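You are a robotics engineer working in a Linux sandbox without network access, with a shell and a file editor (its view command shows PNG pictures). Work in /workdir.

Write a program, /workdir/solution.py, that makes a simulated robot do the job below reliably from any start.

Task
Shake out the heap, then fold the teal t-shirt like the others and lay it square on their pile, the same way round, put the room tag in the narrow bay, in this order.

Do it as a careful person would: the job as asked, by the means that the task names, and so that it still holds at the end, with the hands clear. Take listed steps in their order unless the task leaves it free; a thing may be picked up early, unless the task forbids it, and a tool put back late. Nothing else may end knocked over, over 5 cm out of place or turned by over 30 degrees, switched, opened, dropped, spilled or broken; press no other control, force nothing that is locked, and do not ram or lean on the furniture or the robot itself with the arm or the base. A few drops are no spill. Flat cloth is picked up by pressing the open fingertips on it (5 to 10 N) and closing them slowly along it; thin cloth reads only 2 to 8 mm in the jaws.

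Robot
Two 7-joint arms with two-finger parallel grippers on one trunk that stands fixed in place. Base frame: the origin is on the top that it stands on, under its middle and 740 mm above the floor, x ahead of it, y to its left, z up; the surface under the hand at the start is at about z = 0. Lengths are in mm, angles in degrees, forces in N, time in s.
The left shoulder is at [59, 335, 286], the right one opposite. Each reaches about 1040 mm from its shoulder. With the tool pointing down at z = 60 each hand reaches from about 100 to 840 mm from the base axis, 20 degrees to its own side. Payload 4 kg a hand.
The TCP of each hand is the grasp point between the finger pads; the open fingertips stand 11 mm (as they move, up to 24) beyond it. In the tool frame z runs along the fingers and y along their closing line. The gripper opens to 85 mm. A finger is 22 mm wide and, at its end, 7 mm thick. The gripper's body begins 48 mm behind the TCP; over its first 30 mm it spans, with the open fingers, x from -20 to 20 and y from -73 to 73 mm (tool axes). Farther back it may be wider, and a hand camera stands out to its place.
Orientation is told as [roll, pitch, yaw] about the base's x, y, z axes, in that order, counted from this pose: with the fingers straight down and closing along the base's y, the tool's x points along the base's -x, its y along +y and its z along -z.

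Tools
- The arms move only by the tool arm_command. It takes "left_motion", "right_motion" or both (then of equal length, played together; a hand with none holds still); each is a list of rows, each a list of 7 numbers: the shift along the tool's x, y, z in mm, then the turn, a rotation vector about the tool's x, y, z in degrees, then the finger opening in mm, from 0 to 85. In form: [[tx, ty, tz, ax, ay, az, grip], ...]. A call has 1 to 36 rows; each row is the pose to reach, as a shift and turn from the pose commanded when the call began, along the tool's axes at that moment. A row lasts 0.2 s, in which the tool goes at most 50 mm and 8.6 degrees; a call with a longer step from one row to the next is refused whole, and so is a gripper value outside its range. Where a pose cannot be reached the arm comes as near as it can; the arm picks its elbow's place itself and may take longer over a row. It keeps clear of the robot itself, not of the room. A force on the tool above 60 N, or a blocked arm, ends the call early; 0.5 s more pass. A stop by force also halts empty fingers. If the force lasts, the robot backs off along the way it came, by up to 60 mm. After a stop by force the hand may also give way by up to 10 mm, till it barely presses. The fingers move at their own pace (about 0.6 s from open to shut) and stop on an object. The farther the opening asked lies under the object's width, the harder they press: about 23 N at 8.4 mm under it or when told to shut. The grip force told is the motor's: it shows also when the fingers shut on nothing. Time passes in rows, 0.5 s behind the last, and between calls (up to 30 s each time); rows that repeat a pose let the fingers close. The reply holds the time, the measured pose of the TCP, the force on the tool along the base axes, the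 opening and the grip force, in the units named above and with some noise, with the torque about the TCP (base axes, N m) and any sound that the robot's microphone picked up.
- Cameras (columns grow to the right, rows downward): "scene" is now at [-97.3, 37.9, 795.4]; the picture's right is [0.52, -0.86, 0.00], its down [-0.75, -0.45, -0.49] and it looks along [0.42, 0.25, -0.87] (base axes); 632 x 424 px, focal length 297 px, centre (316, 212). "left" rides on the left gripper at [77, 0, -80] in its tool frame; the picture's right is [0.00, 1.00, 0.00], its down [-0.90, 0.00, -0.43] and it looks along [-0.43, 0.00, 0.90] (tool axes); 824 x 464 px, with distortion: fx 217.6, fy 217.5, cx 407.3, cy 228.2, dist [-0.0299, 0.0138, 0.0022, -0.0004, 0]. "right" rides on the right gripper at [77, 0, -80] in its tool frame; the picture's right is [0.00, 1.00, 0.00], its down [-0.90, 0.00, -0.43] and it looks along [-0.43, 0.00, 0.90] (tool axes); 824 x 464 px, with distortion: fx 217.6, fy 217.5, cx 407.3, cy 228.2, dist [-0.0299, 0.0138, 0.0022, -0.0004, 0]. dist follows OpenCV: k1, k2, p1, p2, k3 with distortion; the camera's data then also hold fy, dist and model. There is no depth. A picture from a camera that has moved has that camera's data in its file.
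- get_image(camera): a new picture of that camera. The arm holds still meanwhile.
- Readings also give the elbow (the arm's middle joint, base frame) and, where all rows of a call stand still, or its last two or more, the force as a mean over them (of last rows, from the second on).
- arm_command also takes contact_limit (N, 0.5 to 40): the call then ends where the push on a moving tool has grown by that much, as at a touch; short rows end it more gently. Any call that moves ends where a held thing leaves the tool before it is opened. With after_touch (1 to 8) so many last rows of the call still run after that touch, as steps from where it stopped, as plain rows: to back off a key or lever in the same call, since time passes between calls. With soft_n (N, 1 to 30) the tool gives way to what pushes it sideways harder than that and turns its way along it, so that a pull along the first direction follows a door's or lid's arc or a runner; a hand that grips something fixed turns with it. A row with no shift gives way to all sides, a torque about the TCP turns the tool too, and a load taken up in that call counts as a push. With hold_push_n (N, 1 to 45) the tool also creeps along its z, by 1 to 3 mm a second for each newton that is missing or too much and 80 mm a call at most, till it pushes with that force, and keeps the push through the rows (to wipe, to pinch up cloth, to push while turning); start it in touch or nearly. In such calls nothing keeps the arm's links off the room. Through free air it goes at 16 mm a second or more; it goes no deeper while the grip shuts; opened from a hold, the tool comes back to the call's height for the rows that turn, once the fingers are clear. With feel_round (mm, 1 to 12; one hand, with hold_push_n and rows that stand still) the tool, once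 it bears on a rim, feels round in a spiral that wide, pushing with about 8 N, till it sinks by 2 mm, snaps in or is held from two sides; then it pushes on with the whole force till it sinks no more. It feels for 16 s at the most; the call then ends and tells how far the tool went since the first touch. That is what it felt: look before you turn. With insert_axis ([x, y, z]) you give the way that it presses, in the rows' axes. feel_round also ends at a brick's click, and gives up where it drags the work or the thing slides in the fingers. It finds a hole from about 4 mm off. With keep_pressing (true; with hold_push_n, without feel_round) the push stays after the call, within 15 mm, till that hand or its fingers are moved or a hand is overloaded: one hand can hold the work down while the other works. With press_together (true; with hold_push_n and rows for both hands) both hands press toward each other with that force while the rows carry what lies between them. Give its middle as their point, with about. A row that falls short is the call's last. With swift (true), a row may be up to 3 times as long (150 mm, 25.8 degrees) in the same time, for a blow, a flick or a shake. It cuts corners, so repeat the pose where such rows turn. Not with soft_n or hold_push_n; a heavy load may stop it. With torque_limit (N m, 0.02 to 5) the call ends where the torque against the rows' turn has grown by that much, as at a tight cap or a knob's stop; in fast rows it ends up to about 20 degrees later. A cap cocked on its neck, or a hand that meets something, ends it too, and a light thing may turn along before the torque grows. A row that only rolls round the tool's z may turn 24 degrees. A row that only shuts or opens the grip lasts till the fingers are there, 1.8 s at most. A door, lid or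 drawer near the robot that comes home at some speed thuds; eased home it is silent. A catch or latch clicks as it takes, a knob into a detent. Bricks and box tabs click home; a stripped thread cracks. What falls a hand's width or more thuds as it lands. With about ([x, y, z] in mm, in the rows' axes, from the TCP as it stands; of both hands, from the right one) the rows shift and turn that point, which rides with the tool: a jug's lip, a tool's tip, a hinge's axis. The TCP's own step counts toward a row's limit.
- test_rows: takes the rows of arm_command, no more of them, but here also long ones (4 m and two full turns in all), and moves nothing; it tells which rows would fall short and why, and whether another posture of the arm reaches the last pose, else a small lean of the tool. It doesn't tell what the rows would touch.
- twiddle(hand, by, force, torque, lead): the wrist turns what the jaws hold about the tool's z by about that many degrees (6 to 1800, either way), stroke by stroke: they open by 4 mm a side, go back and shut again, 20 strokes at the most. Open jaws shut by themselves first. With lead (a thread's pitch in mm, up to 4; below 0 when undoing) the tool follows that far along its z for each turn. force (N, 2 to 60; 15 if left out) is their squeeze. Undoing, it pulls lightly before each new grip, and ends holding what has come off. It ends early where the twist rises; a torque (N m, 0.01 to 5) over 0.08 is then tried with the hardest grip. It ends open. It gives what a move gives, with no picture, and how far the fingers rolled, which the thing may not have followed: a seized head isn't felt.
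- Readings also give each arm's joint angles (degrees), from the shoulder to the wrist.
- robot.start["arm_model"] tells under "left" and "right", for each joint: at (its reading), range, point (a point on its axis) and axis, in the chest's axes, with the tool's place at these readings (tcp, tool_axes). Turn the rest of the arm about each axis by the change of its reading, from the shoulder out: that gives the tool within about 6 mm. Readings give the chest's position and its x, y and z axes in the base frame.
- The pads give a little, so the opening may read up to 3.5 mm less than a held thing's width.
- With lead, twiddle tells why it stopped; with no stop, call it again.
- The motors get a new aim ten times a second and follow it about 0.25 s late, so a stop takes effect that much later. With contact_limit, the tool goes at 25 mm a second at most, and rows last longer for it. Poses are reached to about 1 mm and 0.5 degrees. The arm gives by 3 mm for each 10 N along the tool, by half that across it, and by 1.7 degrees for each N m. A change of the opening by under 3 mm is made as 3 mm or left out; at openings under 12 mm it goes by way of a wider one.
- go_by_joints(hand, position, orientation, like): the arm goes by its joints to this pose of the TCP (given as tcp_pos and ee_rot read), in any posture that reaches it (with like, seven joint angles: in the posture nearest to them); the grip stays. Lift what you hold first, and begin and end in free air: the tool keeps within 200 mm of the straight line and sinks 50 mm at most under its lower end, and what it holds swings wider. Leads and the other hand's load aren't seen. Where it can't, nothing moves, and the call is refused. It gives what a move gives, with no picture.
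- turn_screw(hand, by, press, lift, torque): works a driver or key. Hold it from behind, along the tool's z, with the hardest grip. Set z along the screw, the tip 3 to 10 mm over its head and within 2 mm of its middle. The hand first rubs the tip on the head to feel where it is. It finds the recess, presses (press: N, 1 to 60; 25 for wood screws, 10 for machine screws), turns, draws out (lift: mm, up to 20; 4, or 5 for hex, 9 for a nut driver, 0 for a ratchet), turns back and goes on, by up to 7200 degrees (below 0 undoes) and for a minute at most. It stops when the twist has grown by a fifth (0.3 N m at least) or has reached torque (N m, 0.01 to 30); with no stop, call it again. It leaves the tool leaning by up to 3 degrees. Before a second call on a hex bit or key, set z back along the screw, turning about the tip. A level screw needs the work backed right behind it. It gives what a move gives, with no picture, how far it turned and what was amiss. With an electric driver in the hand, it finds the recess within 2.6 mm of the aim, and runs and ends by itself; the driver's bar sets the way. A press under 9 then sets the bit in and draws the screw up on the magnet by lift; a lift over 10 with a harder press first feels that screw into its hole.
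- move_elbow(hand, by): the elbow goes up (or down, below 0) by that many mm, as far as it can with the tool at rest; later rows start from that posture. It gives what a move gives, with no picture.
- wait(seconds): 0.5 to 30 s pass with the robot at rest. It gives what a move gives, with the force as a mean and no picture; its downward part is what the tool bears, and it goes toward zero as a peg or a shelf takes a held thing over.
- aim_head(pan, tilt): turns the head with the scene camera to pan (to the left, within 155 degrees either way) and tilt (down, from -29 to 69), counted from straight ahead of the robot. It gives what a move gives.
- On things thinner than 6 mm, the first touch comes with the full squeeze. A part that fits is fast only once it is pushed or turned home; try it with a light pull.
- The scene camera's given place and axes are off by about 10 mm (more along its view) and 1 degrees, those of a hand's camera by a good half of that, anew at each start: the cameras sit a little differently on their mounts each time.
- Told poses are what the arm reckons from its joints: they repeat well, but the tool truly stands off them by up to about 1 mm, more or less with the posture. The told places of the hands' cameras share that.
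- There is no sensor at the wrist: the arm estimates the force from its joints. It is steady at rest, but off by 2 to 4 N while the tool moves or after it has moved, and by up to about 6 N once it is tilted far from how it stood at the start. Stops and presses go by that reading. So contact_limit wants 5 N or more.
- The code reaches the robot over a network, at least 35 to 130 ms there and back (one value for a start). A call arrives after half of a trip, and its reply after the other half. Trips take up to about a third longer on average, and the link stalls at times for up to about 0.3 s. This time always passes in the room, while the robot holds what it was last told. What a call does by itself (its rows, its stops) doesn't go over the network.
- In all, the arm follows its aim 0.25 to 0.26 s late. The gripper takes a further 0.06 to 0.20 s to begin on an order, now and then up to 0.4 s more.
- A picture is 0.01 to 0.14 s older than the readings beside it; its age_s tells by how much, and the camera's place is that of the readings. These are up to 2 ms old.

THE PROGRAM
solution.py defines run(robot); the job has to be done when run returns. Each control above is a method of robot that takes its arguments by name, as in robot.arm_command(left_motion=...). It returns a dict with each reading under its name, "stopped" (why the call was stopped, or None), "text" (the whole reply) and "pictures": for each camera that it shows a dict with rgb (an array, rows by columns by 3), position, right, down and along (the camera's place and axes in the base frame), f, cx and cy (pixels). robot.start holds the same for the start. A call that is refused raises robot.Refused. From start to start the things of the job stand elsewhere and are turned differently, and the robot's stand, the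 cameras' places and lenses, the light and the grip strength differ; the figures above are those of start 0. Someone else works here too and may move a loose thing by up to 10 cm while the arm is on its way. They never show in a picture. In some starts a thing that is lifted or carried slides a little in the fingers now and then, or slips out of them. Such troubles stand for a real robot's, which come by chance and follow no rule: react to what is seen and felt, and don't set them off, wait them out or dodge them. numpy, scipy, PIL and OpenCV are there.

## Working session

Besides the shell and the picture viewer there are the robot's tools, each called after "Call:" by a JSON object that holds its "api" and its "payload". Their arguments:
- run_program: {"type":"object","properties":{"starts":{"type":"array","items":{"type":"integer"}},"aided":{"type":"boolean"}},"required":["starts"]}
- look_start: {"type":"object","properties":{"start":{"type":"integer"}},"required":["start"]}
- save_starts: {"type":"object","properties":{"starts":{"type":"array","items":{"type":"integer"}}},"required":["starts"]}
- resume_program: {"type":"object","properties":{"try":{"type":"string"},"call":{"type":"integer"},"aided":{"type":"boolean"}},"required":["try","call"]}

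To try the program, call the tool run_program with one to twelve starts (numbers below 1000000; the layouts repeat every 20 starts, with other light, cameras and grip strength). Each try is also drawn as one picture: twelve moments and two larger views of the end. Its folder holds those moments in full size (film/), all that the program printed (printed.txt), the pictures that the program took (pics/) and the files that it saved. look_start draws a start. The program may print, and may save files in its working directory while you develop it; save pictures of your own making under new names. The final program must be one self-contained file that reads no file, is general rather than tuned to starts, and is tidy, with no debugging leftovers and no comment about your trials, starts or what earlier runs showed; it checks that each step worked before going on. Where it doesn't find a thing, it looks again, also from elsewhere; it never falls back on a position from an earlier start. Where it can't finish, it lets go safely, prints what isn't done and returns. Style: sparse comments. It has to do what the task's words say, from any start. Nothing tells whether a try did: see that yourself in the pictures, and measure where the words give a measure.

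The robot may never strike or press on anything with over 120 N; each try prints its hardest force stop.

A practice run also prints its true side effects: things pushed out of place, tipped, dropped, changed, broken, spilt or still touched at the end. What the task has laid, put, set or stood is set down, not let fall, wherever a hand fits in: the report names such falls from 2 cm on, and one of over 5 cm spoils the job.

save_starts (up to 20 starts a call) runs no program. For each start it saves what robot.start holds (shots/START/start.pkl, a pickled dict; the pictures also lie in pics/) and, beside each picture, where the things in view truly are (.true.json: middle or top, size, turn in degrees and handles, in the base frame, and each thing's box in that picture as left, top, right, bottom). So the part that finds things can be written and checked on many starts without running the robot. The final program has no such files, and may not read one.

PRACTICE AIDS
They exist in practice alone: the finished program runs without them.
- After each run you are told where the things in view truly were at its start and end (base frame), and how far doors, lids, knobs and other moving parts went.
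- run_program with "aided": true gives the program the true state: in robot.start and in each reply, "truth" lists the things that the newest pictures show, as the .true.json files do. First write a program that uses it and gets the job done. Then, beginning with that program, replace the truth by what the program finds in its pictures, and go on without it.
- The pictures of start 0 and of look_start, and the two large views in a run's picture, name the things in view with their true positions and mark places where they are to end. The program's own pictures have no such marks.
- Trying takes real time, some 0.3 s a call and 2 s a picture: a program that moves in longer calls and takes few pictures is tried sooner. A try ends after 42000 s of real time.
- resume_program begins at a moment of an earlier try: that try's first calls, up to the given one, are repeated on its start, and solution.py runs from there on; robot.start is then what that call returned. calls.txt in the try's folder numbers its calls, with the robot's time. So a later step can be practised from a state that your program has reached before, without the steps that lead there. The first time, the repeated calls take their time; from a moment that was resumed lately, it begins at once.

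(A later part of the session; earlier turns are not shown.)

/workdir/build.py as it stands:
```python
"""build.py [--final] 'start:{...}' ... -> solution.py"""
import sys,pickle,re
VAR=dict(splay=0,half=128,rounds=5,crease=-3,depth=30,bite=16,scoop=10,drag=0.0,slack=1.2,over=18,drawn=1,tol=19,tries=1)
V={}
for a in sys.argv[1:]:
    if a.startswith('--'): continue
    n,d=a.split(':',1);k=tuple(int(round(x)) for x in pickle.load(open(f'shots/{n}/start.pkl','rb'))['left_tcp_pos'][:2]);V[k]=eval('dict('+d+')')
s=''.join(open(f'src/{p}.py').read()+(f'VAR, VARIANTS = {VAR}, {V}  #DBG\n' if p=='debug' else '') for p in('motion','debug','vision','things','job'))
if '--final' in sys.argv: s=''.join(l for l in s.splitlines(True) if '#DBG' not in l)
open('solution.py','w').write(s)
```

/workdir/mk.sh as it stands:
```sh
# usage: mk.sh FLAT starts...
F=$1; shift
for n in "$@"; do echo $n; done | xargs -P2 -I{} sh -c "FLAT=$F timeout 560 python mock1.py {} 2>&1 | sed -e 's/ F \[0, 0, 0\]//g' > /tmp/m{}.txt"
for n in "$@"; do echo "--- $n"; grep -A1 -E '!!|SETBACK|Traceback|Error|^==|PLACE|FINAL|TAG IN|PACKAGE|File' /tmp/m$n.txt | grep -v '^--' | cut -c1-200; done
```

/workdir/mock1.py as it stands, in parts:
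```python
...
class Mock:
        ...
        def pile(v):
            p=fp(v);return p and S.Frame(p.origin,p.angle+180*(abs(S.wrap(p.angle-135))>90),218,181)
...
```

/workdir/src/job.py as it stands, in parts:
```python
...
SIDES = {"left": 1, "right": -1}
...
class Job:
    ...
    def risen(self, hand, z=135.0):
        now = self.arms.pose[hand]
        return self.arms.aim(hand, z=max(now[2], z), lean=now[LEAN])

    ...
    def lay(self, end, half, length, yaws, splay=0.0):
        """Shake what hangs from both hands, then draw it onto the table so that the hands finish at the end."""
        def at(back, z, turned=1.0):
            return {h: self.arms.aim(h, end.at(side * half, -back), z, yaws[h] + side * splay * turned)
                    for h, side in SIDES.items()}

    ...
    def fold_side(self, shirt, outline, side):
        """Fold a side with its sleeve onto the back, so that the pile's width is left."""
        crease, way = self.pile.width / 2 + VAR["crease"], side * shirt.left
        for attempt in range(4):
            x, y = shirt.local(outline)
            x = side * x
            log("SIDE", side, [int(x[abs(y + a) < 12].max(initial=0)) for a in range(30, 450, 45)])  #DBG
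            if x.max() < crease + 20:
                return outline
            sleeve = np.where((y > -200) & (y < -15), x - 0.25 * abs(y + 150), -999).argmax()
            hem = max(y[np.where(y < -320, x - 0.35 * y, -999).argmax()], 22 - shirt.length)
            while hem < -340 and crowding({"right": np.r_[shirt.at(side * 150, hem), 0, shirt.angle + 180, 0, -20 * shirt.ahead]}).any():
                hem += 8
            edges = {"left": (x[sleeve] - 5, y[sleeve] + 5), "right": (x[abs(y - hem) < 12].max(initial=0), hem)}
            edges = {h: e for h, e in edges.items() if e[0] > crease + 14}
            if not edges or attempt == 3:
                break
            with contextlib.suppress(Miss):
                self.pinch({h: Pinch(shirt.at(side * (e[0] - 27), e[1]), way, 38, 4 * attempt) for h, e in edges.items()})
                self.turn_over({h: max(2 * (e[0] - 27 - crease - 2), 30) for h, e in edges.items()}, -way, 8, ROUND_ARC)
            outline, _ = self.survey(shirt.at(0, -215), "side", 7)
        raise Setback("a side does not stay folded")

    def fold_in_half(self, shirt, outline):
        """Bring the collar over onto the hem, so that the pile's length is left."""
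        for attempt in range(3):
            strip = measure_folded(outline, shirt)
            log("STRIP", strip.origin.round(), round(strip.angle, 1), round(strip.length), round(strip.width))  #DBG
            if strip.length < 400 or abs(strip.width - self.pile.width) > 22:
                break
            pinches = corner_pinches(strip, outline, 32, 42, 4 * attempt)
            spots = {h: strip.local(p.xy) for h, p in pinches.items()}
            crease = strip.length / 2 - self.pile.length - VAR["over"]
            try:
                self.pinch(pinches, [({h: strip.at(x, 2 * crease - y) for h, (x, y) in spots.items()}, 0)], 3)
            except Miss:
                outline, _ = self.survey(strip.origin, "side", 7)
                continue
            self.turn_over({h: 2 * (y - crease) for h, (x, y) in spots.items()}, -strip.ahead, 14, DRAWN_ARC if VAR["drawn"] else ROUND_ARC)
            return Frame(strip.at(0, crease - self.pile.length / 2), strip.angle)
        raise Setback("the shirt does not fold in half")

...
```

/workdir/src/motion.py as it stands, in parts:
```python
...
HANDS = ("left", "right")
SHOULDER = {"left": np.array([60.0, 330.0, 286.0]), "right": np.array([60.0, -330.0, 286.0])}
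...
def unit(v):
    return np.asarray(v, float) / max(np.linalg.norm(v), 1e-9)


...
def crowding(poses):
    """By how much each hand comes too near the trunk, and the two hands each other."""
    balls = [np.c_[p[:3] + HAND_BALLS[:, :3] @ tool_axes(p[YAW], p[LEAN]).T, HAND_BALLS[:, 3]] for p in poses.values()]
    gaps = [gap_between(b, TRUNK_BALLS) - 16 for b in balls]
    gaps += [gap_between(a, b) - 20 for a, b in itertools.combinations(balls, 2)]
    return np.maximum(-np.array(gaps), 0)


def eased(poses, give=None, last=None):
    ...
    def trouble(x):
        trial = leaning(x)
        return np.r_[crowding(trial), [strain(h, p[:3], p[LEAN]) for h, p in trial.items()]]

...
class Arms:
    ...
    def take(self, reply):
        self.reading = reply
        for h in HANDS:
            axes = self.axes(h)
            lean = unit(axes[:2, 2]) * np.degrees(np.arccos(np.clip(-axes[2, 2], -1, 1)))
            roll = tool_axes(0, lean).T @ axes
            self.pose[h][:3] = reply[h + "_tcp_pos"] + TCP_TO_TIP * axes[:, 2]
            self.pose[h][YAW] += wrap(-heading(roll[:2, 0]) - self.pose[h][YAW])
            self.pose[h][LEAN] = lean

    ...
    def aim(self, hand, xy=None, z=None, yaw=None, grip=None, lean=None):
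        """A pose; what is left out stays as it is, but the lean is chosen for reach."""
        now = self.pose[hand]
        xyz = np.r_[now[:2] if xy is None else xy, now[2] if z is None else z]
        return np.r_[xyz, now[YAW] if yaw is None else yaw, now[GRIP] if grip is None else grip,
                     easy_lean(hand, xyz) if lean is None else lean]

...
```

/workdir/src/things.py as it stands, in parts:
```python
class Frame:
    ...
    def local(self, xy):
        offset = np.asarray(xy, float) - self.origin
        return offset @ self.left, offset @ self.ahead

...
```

```bash
cd /workdir && sed -n 232,256p src/job.py; cat src/vision.py
```

```text
        i = distance(outline, pick).argmin()
        inward = inward_at(outline, i, 10)
        snap("heap", view.top(4)[0], [outline[i]], [outline])  #DBG
        high = table.at(self.trunk - 140, self.tray_edge - 150)
        tail = table.at(max(self.trunk - 290, 110), self.tray_edge - 385)
        head = table.at(self.trunk + 60, self.tray_edge - 35)
        end = Frame(table.at(max(self.trunk - 225, 130), self.tray_edge - 75), table.angle)
        self.pinch({"left": along_edge(outline, i, inward, 50)}, [({"left": tail}, 0), ({"left": end.at(205, -340)}, -45)], 3)
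        self.heap = self.work.at(0, -230)
        start = arms.xy("left")
        self.carry({"left": [arms.aim("left", start + 60 * inward, 225), arms.aim("left", start + 0.25 * (high - start), 490)]
                    + shaken(arms.aim("left", high, 555)) + [arms.aim("left", tail, 476)]}, pace=80)
        self.carry({"left": [arms.aim("left", tail + part * (head - tail), z) for part, z in ((0.12, 416), (0.6, 166), (1, 31))]}, pace=60)
        self.shaken = True
        view = self.look_from(tail + 115 * unit(head - tail), 250, heading(head - tail), "right")
        outline = find_shirt(view)
        if outline is None:
            raise Setback("the shirt's far tip is out of sight")
        i = distance(outline, arms.xy("left")).argmax()
        inward = unit(arms.xy("left") - outline[i])
        turn = wrap(table.angle + 90 - heading(inward))
        snap("strip", view.top(4)[0], [outline[i]], [outline])  #DBG
        self.pinch({"right": along_edge(outline, i, inward, 40)}, [({"right": end.at(-205, y)}, turn) for y in (0, -340)], 2)
        span = distance(arms.xy("left"), arms.xy("right"))
        self.lay(end, 0.485 * span, 300, {"left": arms.pose["left"][YAW] - 45, "right": arms.pose["right"][YAW] + turn})


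CELL, MAP_ORIGIN, MAP_SIZE = 1.5, np.array([-150.0, -600.0]), (800, 1050)
MAP_XY = MAP_ORIGIN + CELL * np.stack(np.meshgrid(*map(np.arange, MAP_SIZE), indexing="ij"), -1)


def to_cells(xy):
    """Base x, y as OpenCV's column, row of the map."""
    return ((np.asarray(xy, float) - MAP_ORIGIN) / CELL)[..., ::-1]


def to_base(cells):
    return MAP_ORIGIN + CELL * np.asarray(cells, float)[..., ::-1]


def disc(radius):
    size = 2 * int(round(radius / CELL)) + 1
    return cv2.getStructuringElement(cv2.MORPH_ELLIPSE, (size, size))


class View:
    """A picture with its camera's place, corrected by a shift and a turn on the mount."""

    def __init__(self, camera, picture, mount=np.zeros(6)):
        self.camera, self.picture = camera, picture
        told = np.array([picture["right"], picture["down"], picture["along"]], float).T
        self.position = np.asarray(picture["position"], float) + told @ mount[:3]
        self.axes = told @ Rotation.from_rotvec(mount[3:], degrees=True).as_matrix()
        self.focal = np.array([picture["f"], picture.get("fy", picture["f"])])
        self.centre = np.array([picture["cx"], picture["cy"]])

    def rays(self, xy, z=0.0):
        local = (xy - self.position[:2]) @ self.axes[:2] + (z - self.position[2]) * self.axes[2]
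        return local / np.maximum(local[..., 2:], 1.0)

    def meet(self, rays, z=0.0):
        d = rays @ self.axes.T
        return self.position[:2] + d[..., :2] * (z - self.position[2]) / d[..., 2:]

    def sample(self, xy, z=0.0):
        """The colours at these places of a level plane, and where they can be seen."""
        rays = self.rays(xy, z).astype(np.float32)
        x, y = np.clip(rays[..., 0], -3, 3), np.clip(rays[..., 1], -3, 3)
        k1, k2, p1, p2, k3 = map(float, self.picture.get("dist", np.zeros(5)))
        r2 = x * x + y * y
        gain = 1 + r2 * (k1 + r2 * (k2 + r2 * k3))
        u = np.float32(self.centre[0] + self.focal[0] * (x * gain + 2 * p1 * x * y + p2 * (r2 + 2 * x * x)))
        v = np.float32(self.centre[1] + self.focal[1] * (y * gain + p1 * (r2 + 2 * y * y) + 2 * p2 * x * y))
        rgb = np.ascontiguousarray(self.picture["rgb"], np.uint8)
        seen = (u > 1) & (u < rgb.shape[1] - 2) & (v > 1) & (v < rgb.shape[0] - 2)
        if self.camera != "scene":
            seen &= y < 0.1 + np.clip(abs(x) - 0.55, 0, 0.1)  # the fingers hide the rest
        return cv2.remap(rgb, u, v, cv2.INTER_CUBIC), seen

    def top(self, z=0.0):
        return self.sample(MAP_XY, z)


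def chroma(rgb):
    f = cv2.GaussianBlur(rgb.astype(np.float32), (0, 0), 1.0) + 4
    return np.log(f[..., 0] / f[..., 1]), np.log(f[..., 1] / f[..., 2]), f[..., 1]


def wood_mask(rgb, seen):
    red, yellow, light = chroma(rgb)
    warm = seen & (red > 0.05) & (red < 0.55) & (yellow > 0.1) & (yellow < 0.8) & (light > 60)
    if not warm.any():
        return warm.astype(np.uint8)
    wood = seen & (abs(red - np.median(red[warm])) < 0.12) & (abs(yellow - np.median(yellow[warm])) < 0.2)
    return cv2.morphologyEx(wood.astype(np.uint8), cv2.MORPH_CLOSE, disc(5))


def teal_mask(rgb):
    f = cv2.GaussianBlur(rgb.astype(np.float32), (0, 0), 0.7)
    r, g, b = f[..., 0], f[..., 1], f[..., 2]
    teal = ((g + b) / 2 - r) / (r + g + b + 20)
    core = (teal > 0.1) & (b > 0.72 * g) & (g > 0.68 * b)
    core = cv2.morphologyEx(core.astype(np.uint8), cv2.MORPH_OPEN, disc(1.5))
    return (cv2.dilate(core, disc(4.5)) > 0) & (teal > 0.02)


def outline_of(mask, least=0.0):
    """The largest patch's outline, anticlockwise, a point every 3 mm."""
    contours = cv2.findContours(mask.astype(np.uint8), cv2.RETR_EXTERNAL, cv2.CHAIN_APPROX_NONE)[0]
    if not contours or max(map(cv2.contourArea, contours)) * CELL ** 2 <= least:
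        return None
    points = to_base(max(contours, key=cv2.contourArea)[:, 0])
    if cv2.contourArea(points.astype(np.float32), True) < 0:
        points = points[::-1]
    points = sum(np.roll(points, k, 0) for k in range(-1, 2)) / 3
    points = np.vstack([points, points[:1]])
    run = np.r_[0, np.cumsum(np.linalg.norm(np.diff(points, axis=0), axis=1))]
    at = np.linspace(0, run[-1], int(run[-1] / 3), endpoint=False)
    return np.stack([np.interp(at, run, points[:, k]) for k in (0, 1)], 1)


def area_of(outline):
    return cv2.contourArea(outline.astype(np.float32))


def middle_of(outline):
    m = cv2.moments(outline.astype(np.float32))
    return np.array([m["m10"], m["m01"]]) / m["m00"]


def inward_at(outline, i, reach=7):
    return left_of(unit(outline[(i + reach) % len(outline)] - outline[i - reach]))


def grain_of(view):
    rgb, seen = view.top()
    seen &= np.linalg.norm(MAP_XY - view.position[:2], axis=-1) < 1.3 * view.position[2]
    light = np.log(chroma(rgb)[2])
    return light - cv2.GaussianBlur(light, (0, 0), 6), cv2.erode(wood_mask(rgb, seen), np.ones((45, 45)))


def match_grain(a, b, half=20, search=16):
    """Pairs of places at which two maps show the same marks in the wood."""
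    rim = half + search
    both = np.pad((a[1] & b[1])[rim + 1:-rim - 1, rim + 1:-rim - 1], rim + 1)
    marks = cv2.goodFeaturesToTrack(a[0], 50, 0.02, 22, mask=both, blockSize=15)
    pairs = []
    for c, r in [] if marks is None else marks.reshape(-1, 2).astype(int):
        score = cv2.matchTemplate(b[0][r - rim:r + rim + 1, c - rim:c + rim + 1],
                                  a[0][r - half:r + half + 1, c - half:c + half + 1], cv2.TM_CCOEFF_NORMED)
        i, j = np.unravel_index(score.argmax(), score.shape)
        best = score[i, j]
        if best < 0.6 or not (0 < i < 2 * search and 0 < j < 2 * search):
            continue
        fine = [(hi - lo) / (4 * best - 2 * hi - 2 * lo + 1e-9)
                for lo, hi in ((score[i - 1, j], score[i + 1, j]), (score[i, j - 1], score[i, j + 1]))]
        score[max(i - 4, 0):i + 5, max(j - 4, 0):j + 5] = -1
        if best - score.max() > 0.06:
            pairs.append([MAP_XY[r, c], MAP_XY[r, c] + CELL * (np.array([i, j]) + fine - search)])
    return np.array(pairs).reshape(-1, 2, 2)


class Eyes:
    CAMERAS = ("left", "right", "scene")

    def __init__(self, robot):
        self.robot = robot
        self.mount = {c: np.zeros(6) for c in self.CAMERAS}

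    def view(self, camera, picture=None):
        if picture is None:
            reply = self.robot.get_image(camera=camera)
            picture = reply["pictures"][camera]
            for t in reply.get("truth", []):  #DBG
                if "teal" in t["name"]: self.truth = t; log("TRUTH", camera, np.array(t["own_corners"] + [t["neck"]]).astype(int).tolist(), t["lies_open"], t["top_z"], t["corners"])  #DBG
        return View(camera, picture, self.mount[camera])

    def calibrate(self, views):
        """Find how the cameras sit on their mounts, so that all views agree on the table's grain."""
        spread = np.array([8, 8, 8, 0.8, 0.8, 0.8])
        for loss in ("soft_l1", "cauchy"):
            grains = [grain_of(v) for v in views]
            ties = []
            for i, j in itertools.combinations(range(len(views)), 2):
                pairs = match_grain(grains[i], grains[j])
                if len(pairs):
                    ties.append((i, j, views[i].rays(pairs[:, 0]), views[j].rays(pairs[:, 1])))

            def misfit(x):
                mount = dict(zip(self.CAMERAS, x.reshape(3, 6)))
                moved = [View(v.camera, v.picture, mount[v.camera]) for v in views]
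                gaps = [(moved[i].meet(a) - moved[j].meet(b)).ravel() for i, j, a, b in ties]
                return np.concatenate(gaps + [(x.reshape(3, 6) / spread).ravel()])

            fit = least_squares(misfit, np.ravel([self.mount[c] for c in self.CAMERAS]), loss=loss)
            self.mount = dict(zip(self.CAMERAS, fit.x.reshape(3, 6)))
            views = [self.view(v.camera, v.picture) for v in views]
        log("CALIB", len(fit.fun) // 2, np.median(abs(fit.fun)).round(2), fit.x.reshape(3, 6).round(2).tolist())  #DBG
        return views


def teal_outline(views, z=4.0):
    """The outline of what some view shows as teal and none as bare."""
    teal, bare = np.zeros(MAP_SIZE, bool), np.zeros(MAP_SIZE, bool)
    for view in views:
        rgb, seen = view.top(z)
        mask = teal_mask(rgb)
        red, yellow, _ = chroma(rgb)
        teal |= mask
        bare |= seen & ~mask & (red > 0.02) & (yellow > 0.1)
    return outline_of(cv2.morphologyEx((teal & ~bare).astype(np.uint8), cv2.MORPH_OPEN, disc(3)), 3000)
```

```bash
cd /workdir && cat src/things.py; cat msheet.py; ls runs; nproc
```

```text
class Frame:
    """A place on the table with a heading: y runs along the heading and x to its left."""

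    def __init__(self, origin, angle, length=0.0, width=0.0):
        self.origin, self.angle = np.asarray(origin, float), angle
        self.length, self.width = length, width
        self.ahead = direction(angle)
        self.left = left_of(self.ahead)

    def at(self, x, y):
        return self.origin + np.multiply.outer(x, self.left) + np.multiply.outer(y, self.ahead)

    def local(self, xy):
        offset = np.asarray(xy, float) - self.origin
        return offset @ self.left, offset @ self.ahead

    def corners(self):
        return self.at(np.array([1, -1, -1, 1]) * self.width / 2, np.array([1, 1, -1, -1]) * self.length / 2)


def read_map(values, xy):
    cells = to_cells(xy).astype(np.float32).reshape(-1, xy.shape[-2], 2)
    return cv2.remap(values.astype(np.float32), cells[..., 0], cells[..., 1], cv2.INTER_LINEAR).reshape(xy.shape[:-1])


def fit_pattern(values, x, y, weight, guess, shift, turn):
    """The frame near the guess in which the weighted points gather the most from a map, and that mean."""
    for step, angles in ((3.0, np.arange(-turn, turn + 0.1, 1.0)), (0.75, np.arange(-1, 1.1, 0.25))):
        dx, dy = (g.ravel() for g in np.meshgrid(*(np.arange(-s, s + 0.1, step) for s in shift)))
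        found = []
        for angle in guess.angle + angles:
            frame = Frame(guess.origin, angle)
            score = read_map(values, frame.at(x + dx[:, None], y + dy[:, None])) @ weight / abs(weight).sum()
            found.append((score.max(), angle, frame.at(dx[score.argmax()], dy[score.argmax()])))
        best, angle, origin = max(found, key=lambda f: f[0])
        guess, shift = Frame(origin, angle, guess.length, guess.width), np.minimum(shift, 3)
    return guess, best


def box_of(points):
    """The tightest box round some points, headed along its longer side."""
    centre, size, angle = cv2.minAreaRect(points.astype(np.float32))
    return Frame(centre, angle + 90 * (size[1] > size[0]), max(size), min(size))


def find_table(view):
    """A frame along the table's right edge, level with the trunk."""
    rgb, seen = view.top()
    redness = np.clip(chroma(rgb)[0], 0.1, 0.8) * seen
    wood = wood_mask(rgb, seen) > 0
    values = np.where(seen, redness - np.median(redness[wood]) if wood.any() else 0, 0)
    x, y = (g.ravel() for g in np.meshgrid([-22, -13, -4, 4, 13, 22], np.arange(-240, 241, 12.0)))
    weight = np.where(x < 0, 1.0, -1.0)
    guess = Frame(Frame((0, 0), 45).at(-450, 280), 45)
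    edge, score = fit_pattern(np.maximum(values, 0), x, y, weight, guess, (210, 0), 12)
    log("TABLE", edge.origin.round(), edge.angle, round(score, 3))  #DBG
    return Frame(edge.at(0, edge.local((0, 0))[1]), edge.angle) if score > 0.05 else None


def find_pile(view):
    """The top shirt of the pile, headed towards its collar."""
    rgb, seen = view.top(PILE_TOP - 8)
    red, yellow, light = chroma(rgb)
    wood = wood_mask(rgb, seen) > 0
    if not wood.any():
        return None
    red, yellow = red - np.median(red[wood]), yellow - np.median(yellow[wood])
    mask = seen & (yellow > 0.3) & (red < 0.02) & (red > -0.4) & (light > 0.6 * np.median(light[wood]))
    outline = outline_of(cv2.morphologyEx(mask.astype(np.uint8), cv2.MORPH_OPEN, disc(3)), 25000)
    if outline is None or read_map(cv2.erode(seen.astype(np.uint8), disc(4.5)), outline).min() < 1:
        return None
    box = box_of(outline)
    x, y = box.local(outline)
    flanks = abs(y) < 0.3 * box.length
    slope = np.mean([np.polyfit(y[flanks & (side * x > 0)], x[flanks & (side * x > 0)], 1)[0] for side in (1, -1)])
    box = Frame(box.origin, box.angle + np.degrees(slope))
    x, y = box.local(outline)
    pile = Frame(box.at((x.min() + x.max()) / 2, (y.min() + y.max()) / 2), box.angle, np.ptp(y), np.ptp(x))
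    light = np.log(light)
    seams = np.clip(cv2.GaussianBlur(light, (0, 0), 3) - light, 0, 0.06)
    x, y = np.meshgrid(np.arange(-45, 46, 2.0), np.arange(52, 100, 2.0))
    ends = [read_map(seams, pile.at(x, end * y)).mean() for end in (1, -1)]
    log("ENDS", np.round(ends, 4))  #DBG
    if ends[1] > ends[0]:
        pile = Frame(pile.origin, pile.angle + 180, pile.length, pile.width)
    return pile if 200 < pile.length < 260 and 165 < pile.width < 215 else None


def find_bay(view, guess, shift=24, turn=6):
    """The narrow bay by its bright rims, headed across it towards the pile, and how well they show."""
    rgb, seen = view.top(RIM_TOP)
    light = np.log(chroma(rgb)[2])
    ridge = np.clip(light - cv2.GaussianBlur(light, (0, 0), 3), -0.12, 0.12) * cv2.erode(seen.astype(np.uint8), disc(12))
    ridge[cv2.dilate(teal_mask(rgb).astype(np.uint8), disc(7)) > 0] = 0
    long, short = np.arange(-105, 106, 5.0), np.arange(-30, 100, 4.0)
    points = [(a, b) for a in long for b in (-32, 31)] + [(a, b) for a in (-110.5, 110.5) for b in short]
    x, y = np.array(points).T
    bay, score = fit_pattern(ridge, x, y, np.ones(len(x)), guess, (shift, shift), turn)
    log("BAY", bay.origin.round(), bay.angle, round(score, 3))  #DBG
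    return bay, score


def find_tag(view, near=(300, 0), within=900, z=TAG_HEIGHT):
    """The cream patch near a place that is most like the tag in size and shape."""
    rgb, seen = view.top(z)
    red, yellow, light = chroma(rgb)
    wood = wood_mask(rgb, seen) > 0
    if not wood.any():
        return None
    red, blue = red - np.median(red[wood]), np.log(light) - yellow
    pale = (blue - np.median(blue[wood]) - 2 * red) * (seen & (red > -0.4))
    pale = cv2.morphologyEx(cv2.morphologyEx(pale, cv2.MORPH_CLOSE, disc(3)), cv2.MORPH_OPEN, disc(4.5))
    found = []
    for level in np.arange(0.15, 1.4, 0.1):
        for contour in cv2.findContours((pale > level).astype(np.uint8), cv2.RETR_LIST, cv2.CHAIN_APPROX_NONE)[0]:
            area = cv2.contourArea(contour) * CELL ** 2
            if 1400 < area < 3800:
                box = box_of(to_base(contour[:, 0]))
                misfit = abs(box.length - 74) + abs(box.width - 31) + 80 * (1 - area / box.length / box.width)
                inner, outer = (Frame(box.origin, box.angle, 74 + grow, 31 + grow).corners() for grow in (-18, 24))
                redder = read_map(red, outer) - read_map(red, inner).mean()
                if misfit < 26 and np.sort(redder)[1] > 0.07 and distance(box.origin, near) < within:
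                    found.append((misfit, box))
    steady = [(misfit, box) for misfit, box in found if sum(distance(box.origin, b.origin) < 5 for _, b in found) > 2]
    return min(steady, key=lambda f: f[0])[1] if steady else None


def find_shirt(view):
    return teal_outline([view])


def find_edge(outline, edge):
    """The middle of a neckline or hem by its shape: its index on the outline, a frame headed outward, the misfit."""
    steps = np.arange(-(edge[0, -1] // 3), edge[0, -1] // 3 + 1).astype(int)
    shape = np.interp(abs(3 * steps), edge[0], edge[2]) + 1j * np.sign(steps) * np.interp(abs(3 * steps), edge[0], edge[1])
    pieces = (outline @ [1, 1j])[(np.arange(len(outline))[:, None] + steps) % len(outline)]
    centred, model = pieces - pieces.mean(1, keepdims=True), shape - shape.mean()
    turn = np.exp(1j * np.angle(centred @ model.conj()))
    misfit = np.sqrt((abs(centred - turn[:, None] * model) ** 2).mean(1))
    i = int(misfit.argmin())
    origin = pieces[i].mean() - turn[i] * shape.mean()
    log("COLLAR" if edge is NECKLINE else "HEM", round(misfit[i], 2), np.round(misfit[abs(wrap(np.arange(len(outline)) - i, len(outline))) > 15].min(initial=99), 2))  #DBG
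    return i, Frame((origin.real, origin.imag), np.degrees(np.angle(turn[i]))), misfit[i]


def front_seam(views, neck, z=3.0):
    """How clearly the deep seam of the collar's front shows below a neckline."""
    t = np.radians(np.arange(-65, 66, 4.0))
    found = []
    for view in views:
        rgb, seen = view.top(z)
        if read_map(seen, neck.at(np.array([-60, 60, -60, 60]), np.array([0, 0, -75, -75]))).min() < 1:
            continue
        light = np.log(chroma(rgb)[2])
        valley = np.clip(cv2.GaussianBlur(light, (0, 0), 3) - light, -0.05, 0.05)
        scores = [read_map(valley, neck.at(dx + wide * np.sin(t), -8 - deep * np.cos(t))).mean()
                  for dx in (-4, -2, 0, 2, 4) for wide in (50, 53, 56, 59, 62) for deep in range(46, 63, 2)]
        found.append(max(scores) / valley[cv2.erode(teal_mask(rgb).astype(np.uint8), disc(12)) > 0].std())
    return max(found, default=None)


def measure_open(outline, neck, angle):
    """The frame of a shirt that lies wide open with its collar roughly that way; y is 0 at the collar's tips."""
    shirt = Frame(neck.origin, angle)
    for _ in range(2):
        x, y = shirt.local(outline)
        sides = [x[(y < -215) & (y > -320) & (side * x > 0)] for side in (1, -1)]
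        if min(map(len, sides)) < 20:
            return None
        sides = [np.median(s) for s in sides]
        shirt = Frame(neck.origin, heading(neck.origin - shirt.at(np.mean(sides), -268)))
    x, y = shirt.local(outline)
    hem = y[(abs(x) < 65) & (y < -200)]
    log("OPEN", "sides", np.round(sides), "angle", round(shirt.angle, 1), round(neck.angle), "y", y.min().round(), y.max().round(), "hem", hem.max(initial=-999).round(), "x", x.min().round(), x.max().round(), "area", round(area_of(outline)))  #DBG
    if not (290 < np.ptp(sides) < 350 and len(hem) and hem.max() < -375 and abs(wrap(shirt.angle - angle)) < 18):
        return None
    return Frame(shirt.at(0, y.max()), shirt.angle, y.max() - np.median(hem), np.ptp(sides))


def measure_folded(outline, frame):
    """The box in which a folded shirt lies, from the lines of its two sides; headed nearly like the frame."""
    x, y = frame.local(outline)
    flanks = abs(y - (y.min() + y.max()) / 2) < 0.36 * np.ptp(y)
    lines = np.array([np.polyfit(y[part], x[part], 1) for part in (flanks & (x > x.mean()), flanks & (x < x.mean()))])
    slope, offset = lines.mean(0)
    frame = Frame(frame.at(offset, 0), frame.angle + np.degrees(np.arctan(slope)))
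    x, y = frame.local(outline)
    return Frame(frame.at(0, (y.min() + y.max()) / 2), frame.angle, np.ptp(y), 2 * np.median(abs(x[flanks])))
import sys,glob,cv2,numpy as np,os
# contact sheet of the program's map snaps, turned so that u is up and v is left
def rot(im,u0=-60,u1=900,v0=-540,v1=360,s=2.4):
    U,V=np.meshgrid(np.arange(u1,u0,-s),np.arange(v1,v0,-s),indexing='ij');X,Y=(U-V)/2**.5,(U+V)/2**.5
    return cv2.remap(im,np.float32((Y+600)/1.5),np.float32((X+150)/1.5),cv2.INTER_AREA)
def make(fs,out,cols=4,**k):
    ims=[]
    for f in fs:
        r=rot(cv2.imread(f),**k);cv2.putText(r,f.split('/')[-2][-7:]+' '+os.path.basename(f)[:-4],(4,14),0,0.45,(255,255,255),1);ims.append(r)
    while len(ims)%cols: ims.append(ims[0]*0)
    cv2.imwrite(out,np.vstack([np.hstack(ims[i:i+cols]) for i in range(0,len(ims),cols)]))
if __name__=='__main__':
    make([f for f in sorted(glob.glob(sys.argv[1]+'/s[0-9]*.jpg')) if not f.endswith('R.jpg')],'view/a.png',5,s=3)
002_start1
003_start0
003_start11
003_start13
003_start14
003_start16
003_start17
003_start2
003_start4
003_start6
003_start8
004_start12
004_start16
004_start4
004_start6
004_start7
004_start8
005_start12
005_start16
005_start4
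005_start6
005_start7
005_start8
006_start11
006_start12
006_start18
006_start3
006_start4
006_start8
007_start11
007_start12
007_start18
007_start3
007_start4
007_start8
008_start11
008_start12
008_start18
008_start3
008_start4
008_start8
009_start0
009_start11
009_start13
009_start2
009_start4
009_start8
2
```

```bash
cd /workdir && sed -n 256,280p src/job.py; cat mock1.py | head -150
```

```text
        self.lay(end, 0.485 * span, 300, {"left": arms.pose["left"][YAW] - 45, "right": arms.pose["right"][YAW] + turn})
        self.let_go({h: np.zeros(2) for h in HANDS}, 50)

    def lay_by(self, outline, holds, length, end):
        """Pinch an edge at two places, shake the shirt and lay it flat with that edge ahead."""
        line = unit(outline[holds["left"]] - outline[holds["right"]])
        turn = wrap(end.angle + 90 - heading(line))
        outward = -left_of(line) * np.sign(sum(left_of(line) @ inward_at(outline, i) for i in holds.values()))
        half = distance(outline[holds["left"]], outline[holds["right"]]) / 2
        self.pinch({h: Pinch(outline[i] - 27 * outward, outward, 36) for h, i in holds.items()},
                   [({h: end.at(half * side, y) for h, side in SIDES.items()}, turn) for y in (0, -420)])
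        half = distance(self.arms.xy("left"), self.arms.xy("right")) / 2
        self.lay(end, half, length, {h: self.arms.pose[h][YAW] + turn for h in HANDS}, VAR["splay"])
        self.let_go({h: end.ahead for h in HANDS})

    def open_further(self, outline, collar, back_up):
        """One step towards a shirt that lies open: by its shoulders, else by its hem, else by a tip."""
        work = self.work
        if collar is not None:
            way = 1 if back_up else -1  # the left hand takes the wearer's left side
            holds = {h: walk_from(outline, collar, side * way, VAR["half"])[-1] for h, side in SIDES.items()}
            if in_reach_of_both(outline, holds):
                return self.lay_by(outline, holds, 380, Frame(work.at(0, -30), work.angle))
            return self.shake_out(outline[walk_from(outline, collar, way, 230)[-1]])
        hem, _, misfit = find_edge(outline, HEMLINE)
"""Offline stand-in: kinematics + single-layer PBD cloth + crude renderer. For logic tests only."""
import pickle,json,glob,sys,os,numpy as np,cv2
from kin import *
R0=np.diag([-1.,1,-1])
EDGE={0:-335,3:-435,11:-435,18:-435,**{k:-385 for k in(1,2,5,9,10,15,17,19)},**{k:-485 for k in(4,6,7,8,12,16,13,14)}}
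def uv(u,v): return np.array([u-v,u+v])/2**.5
def dirn(a): return np.array([np.cos(np.radians(a)),np.sin(np.radians(a))])
SHAPE=np.array([(-157,-224),(157,-224),(157,45),(170,15),(207,68),(145,185),(54,216),(30,200),(-30,200),(-54,216),(-145,185),(-207,68),(-170,15),(-157,45)],np.float32)
class Cloth:
    def __init__(s,h=15.6):
        I,J=np.meshgrid(np.arange(-15,16),np.arange(-14,14),indexing='ij');P=np.stack([I*h,J*16.],-1)
        ok=np.array([[cv2.pointPolygonTest(SHAPE,tuple(map(float,p)),True)>-6 for p in r] for r in P])
        idx=-np.ones(ok.shape,int);idx[ok]=np.arange(ok.sum());s.rest=P[ok];s.sets=[]
        def at(di,dj): return np.pad(idx,2,constant_values=-1)[2+di:2+di+ok.shape[0],2+dj:2+dj+ok.shape[1]]
        for di,dj,k in((1,0,1),(0,1,1),(1,1,.8),(1,-1,.8),(2,0,.01),(0,2,.01)):
            B=at(di,dj);m=ok&(B>=0);c=((I//max(di,1)) if di else (J//dj))%2
            for par in(0,1):
                a,b=idx[m&(c==par)],B[m&(c==par)];s.sets.append((a,b,np.linalg.norm(s.rest[a]-s.rest[b],axis=1),k))
        q=np.stack([idx,at(1,0),at(1,1),at(0,1)],-1).reshape(-1,4);t=np.vstack([q[:,[0,1,2]],q[:,[0,2,3]],q[:,[0,1,3]],q[:,[1,2,3]]]);s.tri=t[(t>=0).all(1)]
        s.x=np.c_[s.rest,np.ones(len(s.rest))];s.v=s.x*0;s.pins={};s.floor=lambda x:np.ones(len(x));s.calm=0
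        near=lambda p:int(np.argmin(np.linalg.norm(s.rest-p,axis=1)))
        s.own=[near(p) for p in((-157,-208),(157,-208),(232,68),(-232,68))];s.neck=near((0,192))
    def step(s,T,targets):
        n=int(T*600);dt=T/n;x,v=s.x,s.v
        ids=np.concatenate([s.pins[h][0] for h in targets]+[np.zeros(0,int)]).astype(int)
        if not len(ids) and s.calm>2: return
        a0=x[ids].copy();a1=np.vstack([targets[h] for h in targets]+[np.zeros((0,3))])
        for k in range(n):
            if k%10==0: fl=s.floor(x)
            v[:,2]-=9810*dt;v*=1-4*dt;p=x+v*dt;goal=a0+(a1-a0)*(k+1)/n;p[ids]=goal
            for a,b,L,st in s.sets:
                d=p[b]-p[a];l=np.sqrt((d*d).sum(1))+1e-9;d*=(st*.5*(1-L/l))[:,None];p[a]+=d;p[b]-=d
                if st==1:p[ids]=goal
            pen=np.maximum(fl-p[:,2],0);p[:,2]+=np.minimum(pen,2);t=p[:,:2]-x[:,:2];l=np.sqrt((t*t).sum(1))+1e-9
            p[:,:2]-=t*np.minimum(1,1.2*np.minimum(pen,1)/l)[:,None];p[ids]=goal
            v=(p-x)/dt;x=p
        s.x,s.v=x,v;s.calm=0 if len(ids) else s.calm+1
class Mock:
    class Refused(Exception):pass
    def __init__(s,n,seed=0):
        s.rng=np.random.default_rng(n+seed);n%=20
        s.start=pickle.load(open(f'/workdir/shots/{n}/start.pkl','rb'));s.T={}
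        for f in glob.glob(f'/workdir/shots/{n}/pics/*.true.json'):
            for t in json.load(open(f))['things']: s.T[t['name']]=t
        b=s.T['narrow bay'];e=dirn(b['yaw']);f=np.array([-e[1],e[0]]);c=np.array(b['top'][:2])
        for k,p,sz,z in(('washing tray',c+127*f-2.5*e,[226,320,18],[0,18]),('folded yellow t-shirt',c+153*f,[189,229,21],[27,48]),('folded red t-shirt',c+158*f,[189,229,21],[4,28])):
            s.T.setdefault(k,dict(name=k,centre=[*p,np.mean(z)],size=sz,yaw=b['yaw'],foot_top_z=z))
        s.arm={h:Arm(s.start['arm_model'][h]) for h in('left','right')}
        s.w={'left':85.,'right':85.};s.t=0;s.swept={h:set() for h in s.w};s.tagheld=None;s.edge=EDGE[n];s.awake=0;s.drop=None;s.warn={}
        s.scene=dict(s.start['pictures']['scene']);s.head=np.array(s.start['head pan, tilt'],float)
        g=lambda sx,sy:cv2.GaussianBlur(s.rng.normal(size=(1400,1400)).astype(np.float32),(0,0),sx,sigmaY=sy)
        a,b=g(1.5,9),g(3,3);s.tex=np.clip(np.array([205,155,105.])*(1+.05*a/a.std()+.03*b/b.std())[...,None],0,255).astype(np.uint8)
        c=s.cloth=Cloth();H=np.array(s.T['teal t-shirt']['centre'][:2]);own=np.array(s.T['teal t-shirt']['own_corners'])[:,:2]
        e=(own[2]-own[3])/np.linalg.norm(own[2]-own[3]);f=np.array([-e[1],e[0]]);r=c.rest
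        px=r[:,0]*.47;py=r[:,1]*.25-15*(abs(r[:,0])>150)
        c.x=np.c_[H+px[:,None]*e+py[:,None]*f,16+13*np.sin(r[:,0]/9)*np.sin(r[:,1]/7.3)*(abs(r[:,0])<170)];c.calm=9;c.floor=s.height
        s.start=dict(s.start);s.start['pictures']={k:s.render(k) for k in s.start['pictures']};s.start['truth']=s.truth()
    def boxes(s):
        T=s.T;t=T['washing tray'];b=T['narrow bay'];out=[(t['centre'][:2],t['size'][:2],t['yaw'],0,18,(190,125,70)),(b['top'][:2],b['size'],b['yaw'],17,18,(165,105,58))]
        for k,c in(('folded red t-shirt',(170,35,35)),('folded yellow t-shirt',(230,190,45)),('red tape gun',(200,60,25)),('room tag',(240,225,170))):
            if k in T: t=T[k];out.append((t['centre'][:2],t['size'][:2],t['yaw'],*t['foot_top_z'],c))
        return out
    def height(s,x):
        z=np.ones(len(x))
        for c,sz,yaw,z0,z1,_ in s.boxes()[:4]:
            d=dirn(yaw);q=x[:,:2]-c;m=(abs(q@d)<sz[0]/2)&(abs(q@[-d[1],d[0]])<sz[1]/2);z[m]=np.maximum(z[m],z1+1)
        z[(x[:,1]-x[:,0])/2**.5<s.edge]=-740
        return z
    def truth(s):
        c=s.cloth;t=s.T['teal t-shirt'];t.update(centre=c.x.mean(0).round().tolist(),own_corners=c.x[c.own].round().tolist(),neck=c.x[c.neck].round().tolist(),top_z=c.x[:,2].max().round(),lies_open=0)
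        return [dict(t) for t in s.T.values()]
    def render(s,cam):
        if cam=='scene': p=dict(s.scene)
        else:
            x,R=s.arm[cam].fk(s.arm[cam].q)[:2];a=np.radians(25.5)
            p=dict(position=x+R@[77,0,-80],right=R@[0,1,0],down=R@[-np.cos(a),0,-np.sin(a)],along=R@[-np.sin(a),0,np.cos(a)],f=217.6,fy=217.6,cx=407.,cy=228.,dist=[0.]*5,rgb=np.zeros((464,824,3)))
        H,W=p['rgb'].shape[:2];A=np.array([p['right'],p['down'],p['along']],float);o=np.array(p['position'],float)
        U,V=np.meshgrid((np.arange(W)-p['cx'])/p['f'],(np.arange(H)-p['cy'])/p['f']);d=np.stack([U,V,U*0+1],-1)@A
        k=-o[2]/np.minimum(d[...,2],-1e-3);X,Y=o[0]+k*d[...,0],o[1]+k*d[...,1];u,v=(X+Y)/2**.5,(Y-X)/2**.5
        im=cv2.remap(s.tex,np.float32(np.clip(v+700,0,1399)),np.float32(np.clip(u+350,0,1399)),1)
        im[(v<s.edge)|(u>930)|(u<-350)]=(120,50,18);im[v>s.edge+860]=(170,200,110)
        def pr(P):
            q=(np.asarray(P,float)-o)@A.T;z=np.maximum(q[...,2:],5);return np.int32(np.clip(q[...,:2]/z*p['f']+[p['cx'],p['cy']],-5000,5000)*8),q[...,2]
        for c,sz,yaw,z0,z1,col in s.boxes():
            e=dirn(yaw);f=np.array([-e[1],e[0]]);C=np.array([c+a*sz[0]/2*e+b*sz[1]/2*f for a,b in((1,1),(1,-1),(-1,-1),(-1,1))])
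            lo,dl=pr(np.c_[C,[z0]*4]);hi,_=pr(np.c_[C,[z1]*4])
            if dl.min()<5: continue
            cv2.fillConvexPoly(im,cv2.convexHull(np.vstack([lo,hi])),[.8*x for x in col],cv2.LINE_AA,3);cv2.fillConvexPoly(im,hi,col,cv2.LINE_AA,3)
        c=s.cloth;P,dep=pr(c.x);t=c.tri;N=np.cross(c.x[t[:,1]]-c.x[t[:,0]],c.x[t[:,2]]-c.x[t[:,0]]);sh=.6+.4*abs(N[:,2])/(np.linalg.norm(N,axis=1)+1e-9)
        for i in np.argsort(c.x[t,2].mean(1)):
            if dep[t[i]].min()>10: cv2.fillConvexPoly(im,P[t[i]],(25*sh[i],130*sh[i],135*sh[i]),8,3)
        if cam!='scene': im[int(228+.22*217):,200:620]=20
        p['rgb']=im;return p
    def reply(s,**k):
        d={'t':s.t,'stopped':None,'text':'','truth':s.truth(),'pictures':{},'head pan, tilt':list(s.head)}
        for h,a in s.arm.items():
            p,R,P,A=a.fk(a.q);held=s.cloth.pins.get(h)
            w=max(s.w[h],0.1 if held is None else 2.4);w=max(w,s.tagheld[1]) if s.tagheld and s.tagheld[0]==h else w
            d.update({h+'_tcp_pos':list(p.round(1)),h+'_ee_rot':list(Rot.from_matrix(R@R0).as_euler('xyz',degrees=True)),h+'_width':w,h+'_contact_force':[0,0,0],h+'_finger_force':23 if w>s.w[h] else 0,h+'_joint angles':list(a.q),h+'_elbow':list(P[3])})
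        d.update(k);return d
    def tick(s,T):
        c=s.cloth;tg={}
        for h,a in s.arm.items():
            p,R=a.fk(a.q)[:2];w=s.w[h];tip=p+R[:,2]*(np.sqrt(57.15**2-(w/2-5.2)**2)-32.9);q=(c.x-tip)@R
            low=tip[2]<s.height(tip[None])[0]+14
            if s.drop and s.t>s.drop[1] and h==s.drop[0] and h in c.pins: print('  MOCK slip',h);del c.pins[h];s.drop=None
            if h in c.pins:
                if w>10: del c.pins[h]
            elif w>8: s.swept[h]=(s.swept[h] if low else set())|(set(np.flatnonzero((abs(q[:,0])<13)&(abs(q[:,1])<w/2+4)&(q[:,2]<14)&(q[:,2]>-45))) if low else set())
            elif s.swept[h]:
                ids=np.array(sorted(s.swept[h]));s.swept[h]=set();y=q[ids,1]
                c.pins[h]=(ids,np.c_[q[ids,0],(y-y.mean())*.15,-3-.7*(np.ptp(y)/2-abs(y-(y.max()+y.min())/2))])
            if h in c.pins: tg[h]=tip+c.pins[h][1]@R.T
            t=s.T['room tag'];g=(np.array(t['centre'])-p)@R;e=np.r_[dirn(t['yaw']),0];ww=75*abs(e@R[:,1])+32*abs(np.cross([0,0,1],e)@R[:,1])
            if s.tagheld and s.tagheld[0]==h:
                cen=p+R@s.tagheld[2];e=R@s.tagheld[3];t.update(centre=cen.tolist(),yaw=np.degrees(np.arctan2(e[1],e[0])),foot_top_z=[cen[2]-8.5,cen[2]+8.5])
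                if w>s.tagheld[1]: s.tagheld=None;print('  MOCK tag let go',cen.round(),round(t['yaw']),'bay',s.T['narrow bay']);t['foot_top_z']=[max(z,19) for z in t['foot_top_z']] if cen[2]>12 else t['foot_top_z']
            elif not s.tagheld and abs(g[0])<24 and abs(g[1])<45 and -10<g[2]<30 and w<ww: g[1]=0;s.tagheld=(h,ww,g,e@R)
            if np.hypot(*tip[:2])<75: s.warn['MAST']=(h,tip.round())
        if len(tg)==2:
            (a,_),(b,_)=c.pins['left'],c.pins['right'];ex=np.linalg.norm(tg['left'].mean(0)-tg['right'].mean(0))-np.linalg.norm(c.rest[a][:,None]-c.rest[b],axis=-1).min()
            if ex>25: s.warn['STRETCH']=max(s.warn.get('STRETCH',0),round(ex))
        (pl,Rl),(pr,Rr)=[a.fk(a.q)[:2] for a in s.arm.values()]
        B=np.array([[0,0,0],[0,45,-60],[0,-45,-60],[75,0,-90],[0,0,-130],[0,0,-220],[0,0,-310]]);r=np.array([15,30,30,32,48,48,50])
        gap=(np.linalg.norm((pl+B@Rl.T)[:,None]-(pr+B@Rr.T),axis=-1)-r[:,None]-r).min()
        if gap<10: s.warn['HANDS']=min(s.warn.get('HANDS',(99,)),(round(gap),pl.round().tolist(),pr.round().tolist()))
        s.awake+=T*(bool(tg) or c.calm<=2);c.step(T,tg);s.t+=T
    def arm_command(s,left_motion=None,right_motion=None,**kw):
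        M={h:m for h,m in(('left',left_motion),('right',right_motion)) if m}
        base={h:s.arm[h].fk(s.arm[h].q)[:2] for h in M};n=len(list(M.values())[0]);assert n<=36 and all(len(m)==n for m in M.values())
        k=3 if kw.get('swift') else 1;worst={};assert not(kw.get('swift') and kw.get('hold_push_n'))
        for h,m in M.items():
            m=np.array([[0]*7]+m);assert np.linalg.norm(np.diff(m[:,:3],axis=0),axis=1).max()<=50*k;assert 0<=m[:,6].min() and m[:,6].max()<=85
            r=Rot.from_rotvec(m[:,3:6],degrees=True);d=(r[:-1].inv()*r[1:]).as_rotvec(degrees=True)
            assert np.linalg.norm(d,axis=1).max()<=8.6*k,d
        for i in range(n):
            for h,m in M.items():
                p=base[h][0]+base[h][1]@m[i][:3];R=base[h][1]@Rot.from_rotvec(m[i][3:6],degrees=True).as_matrix()
                if kw.get('hold_push_n'): p=p+R[:,2]*(p[2]-s.height(p[None])[0]-22*-R[2,2])/-R[2,2]
                a=s.arm[h];q,e,er,P=a.ik(p,R);dq=np.abs(q-a.q).max();a.q=q;s.w[h]=m[i][6]
                if e>3 or er>2 or dq>25*k: worst[h]=(i,n,p.round(),round(e),round(er),round(dq),q.round())
            s.tick(.2)
        for h,w in worst.items():print('  !!SHORT',h,*w)
        s.tick(.4);s.tick(.4)
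        if s.warn: print('  !!',s.warn);s.warn={}
        return s.reply()
    def get_image(s,camera): s.tick(.15);return dict(stopped=None,text='',truth=s.truth(),pictures={camera:s.render(camera)})
    def aim_head(s,pan,tilt):
        def F(p,t): return Rot.from_euler('yz',[t,p],degrees=True).as_matrix()
        Q=F(pan,tilt)@F(*s.head).T;Z=F(pan-s.head[0],0);s.head=np.array([pan,tilt],float)
```

```bash
cd /workdir && python - <<'E'
import re
p='src/job.py';s=open(p).read()
old=s[s.index("        def at(back, z, turned=1.0):"):s.index("        for h in HANDS:\n            first = self.risen(h, 195)")]
new='''        def at(back, z, turned=1.0, room=0.0):
            outward = end.at(half, -back) - SHOULDER["left"][:2]
            shift = max(room - np.linalg.norm(outward), 0) * unit(outward)
            return {h: self.arms.aim(h, end.at(side * half, -back) + shift, z, yaws[h] + side * splay * turned)
                    for h, side in SIDES.items()}

        top, paths = at(length - 110, length + 66, room=290), {}
'''
s=s.replace(old,new)
s=s.replace("abs(strip.width - self.pile.width) > 22","abs(strip.width - self.pile.width) > 27")
old='''            edges = {h: e for h, e in edges.items() if e[0] > crease + 14}
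'''
new='''            if side < 0:  # both fingers have to stand on the table
                edges = {h: (min(x, self.table.local(shirt.at(0, y))[0] - 22), y) for h, (x, y) in edges.items()}
            edges = {h: e for h, e in edges.items() if e[0] > crease + 14}
'''
assert old in s
s=s.replace(old,new)
open(p,'w').write(s)
p='src/motion.py';s=open(p).read()
old="return np.r_[crowding(trial), [strain"
assert old in s
s=s.replace(old,"return np.r_[2.5 * crowding(trial), [strain")
open(p,'w').write(s)
E
sed -n 280,300p src/job.py; python build.py; time sh mk.sh 3 0 2
```

```text
                return self.lay_by(outline, holds, 380, Frame(work.at(0, -30), work.angle))
            return self.shake_out(outline[walk_from(outline, collar, way, 230)[-1]])
        hem, _, misfit = find_edge(outline, HEMLINE)
        ends = sorted((walk_from(outline, hem, way, 132)[-1] for way in (1, -1)), key=lambda i: -outline[i, 1])
        holds = dict(zip(HANDS, ends))
        if misfit < 6.5 and in_reach_of_both(outline, holds):
            return self.lay_by(outline, holds, 400, Frame(work.at(-35, -10), work.angle))
        return self.shake_out(outline[work.local(outline)[1].argmin()])

    def spread(self):
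        """Get the shirt to lie open on its front, with its collar away from the robot."""
        relaid = 0
        for _ in range(VAR["rounds"]):
            with contextlib.suppress(Miss):
                if not self.shaken:
                    self.shake_out()
                outline, views = self.survey(self.work.at(0, -215), "open")
                self.heap = middle_of(outline)
                collar, neck, misfit = find_edge(outline, NECKLINE)
                seam = front_seam(views, neck) if misfit < 2.7 else None
                log("SEAM", seam)  #DBG
--- 0
PLACE trunk 335 tray 590 top 548.0
MOVE 8 {'swift': True} t=17.1 miss 0 l [271, 264, 345, -135, -28, 8] w 85.0 q[19,10,3,91,0,108,-61] r [395, 76, 345, -135, -1, 1] w 50.0 q[60,31,21,55,-13,96,3] 
PACKAGE [228.  66.] 43.7 234 172 x -94.0 96.0 full 0.95
MOVE 7 {'swift': True} t=96.0 miss 0 r [330, -560, 290, -90, -6, 5] w 50.0 q[-8,15,43,92,-9,85,142] 
PACKAGE [576. 420.] 308.3 246 199 x -107.0 104.0 full 0.91
FINAL beyond (left right collar fold) [18.  6. -6. 19.] box [  6. -12.] -2.7
MOVE 2 {'swift': True} t=124.3 miss 0 r [330, -560, 290, -90, -6, 5] w 40.0 q[-12,14,37,92,-7,85,140] 
TAG IN BAY (array([45.,  0.]), 0)
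MOVE 9 {'swift': True} t=147.8 miss 0 l [480, 330, 290, -90, 0, 0] w 85.0 q[-5,16,-6,87,2,78,-92] 
== start 0 t 148 awake 48
--- 2
PLACE trunk 386 tray 561 top 519.0
MOVE 9 {'swift': True} t=9.1 miss 0 l [286, 208, 345, -135, -23, 12] w 85.0 q[19,13,-12,86,2,107,-76] r [410, 20, 345, -135, 0, 0] w 50.0 q[57,26,21,63,-9,93,7] 
  !! {'MAST': ('left', array([ 70.,  21., 386.]))}
MOVE 19 {'swift': True} t=40.1 miss 0 l [70, 21, 386, -225, -10, 14] w 2.4 q[78,11,-3,78,-7,107,-37] r [255, -164, 386, -225, -20, -8] w 2.4 q[72,9,46,84,-8,111,-72] 
PACKAGE [244.   1.] 47.5 241 172 x -94.0 96.0 full 0.94
MOVE 7 {'swift': True} t=88.7 miss 0 r [330, -560, 290, -90, -6, 5] w 50.0 q[-4,16,48,92,-10,85,144] 
PACKAGE [593. 376.] 679.4 245 193 x -109.0 99.0 full 0.90
FINAL beyond (left right collar fold) [14.  5. -3. 21.] box [  2. -14.] -2.6
MOVE 10 {'swift': True} t=117.8 miss 0 l [720, 365, 146, -131, -6, 11] w 44.0 q[9,65,36,26,-21,97,-43] r [625, 251, 150, -131, 4, 25] w 44.0 q[44,66,25,26,-42,73,19] 
PACKAGE [588. 372.] 681.2 241 245 x -136.0 135.0 full 0.88
SETBACK the folded shirt is not of the pile's size
Not done: the folded shirt is not of the pile's size
TAG IN BAY (array([45.,  0.]), 0)
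MOVE 8 {'swift': True} t=164.1 miss 0 l [480, 330, 290, -90, 0, 0] w 85.0 q[25,17,34,88,-9,78,-80] 
== start 2 t 164 awake 57
real	0m28.433s
user	0m52.999s
sys	0m0.847s
```

```bash
cd /workdir && python build.py '5:drawn=0' '14:over=10' '3:drawn=0,drag=0.15' '6:slack=1.0' && python -c "import ast;ast.parse(open('solution.py').read())" && cp -r src exp/src_010
```

```text
(no output)
```

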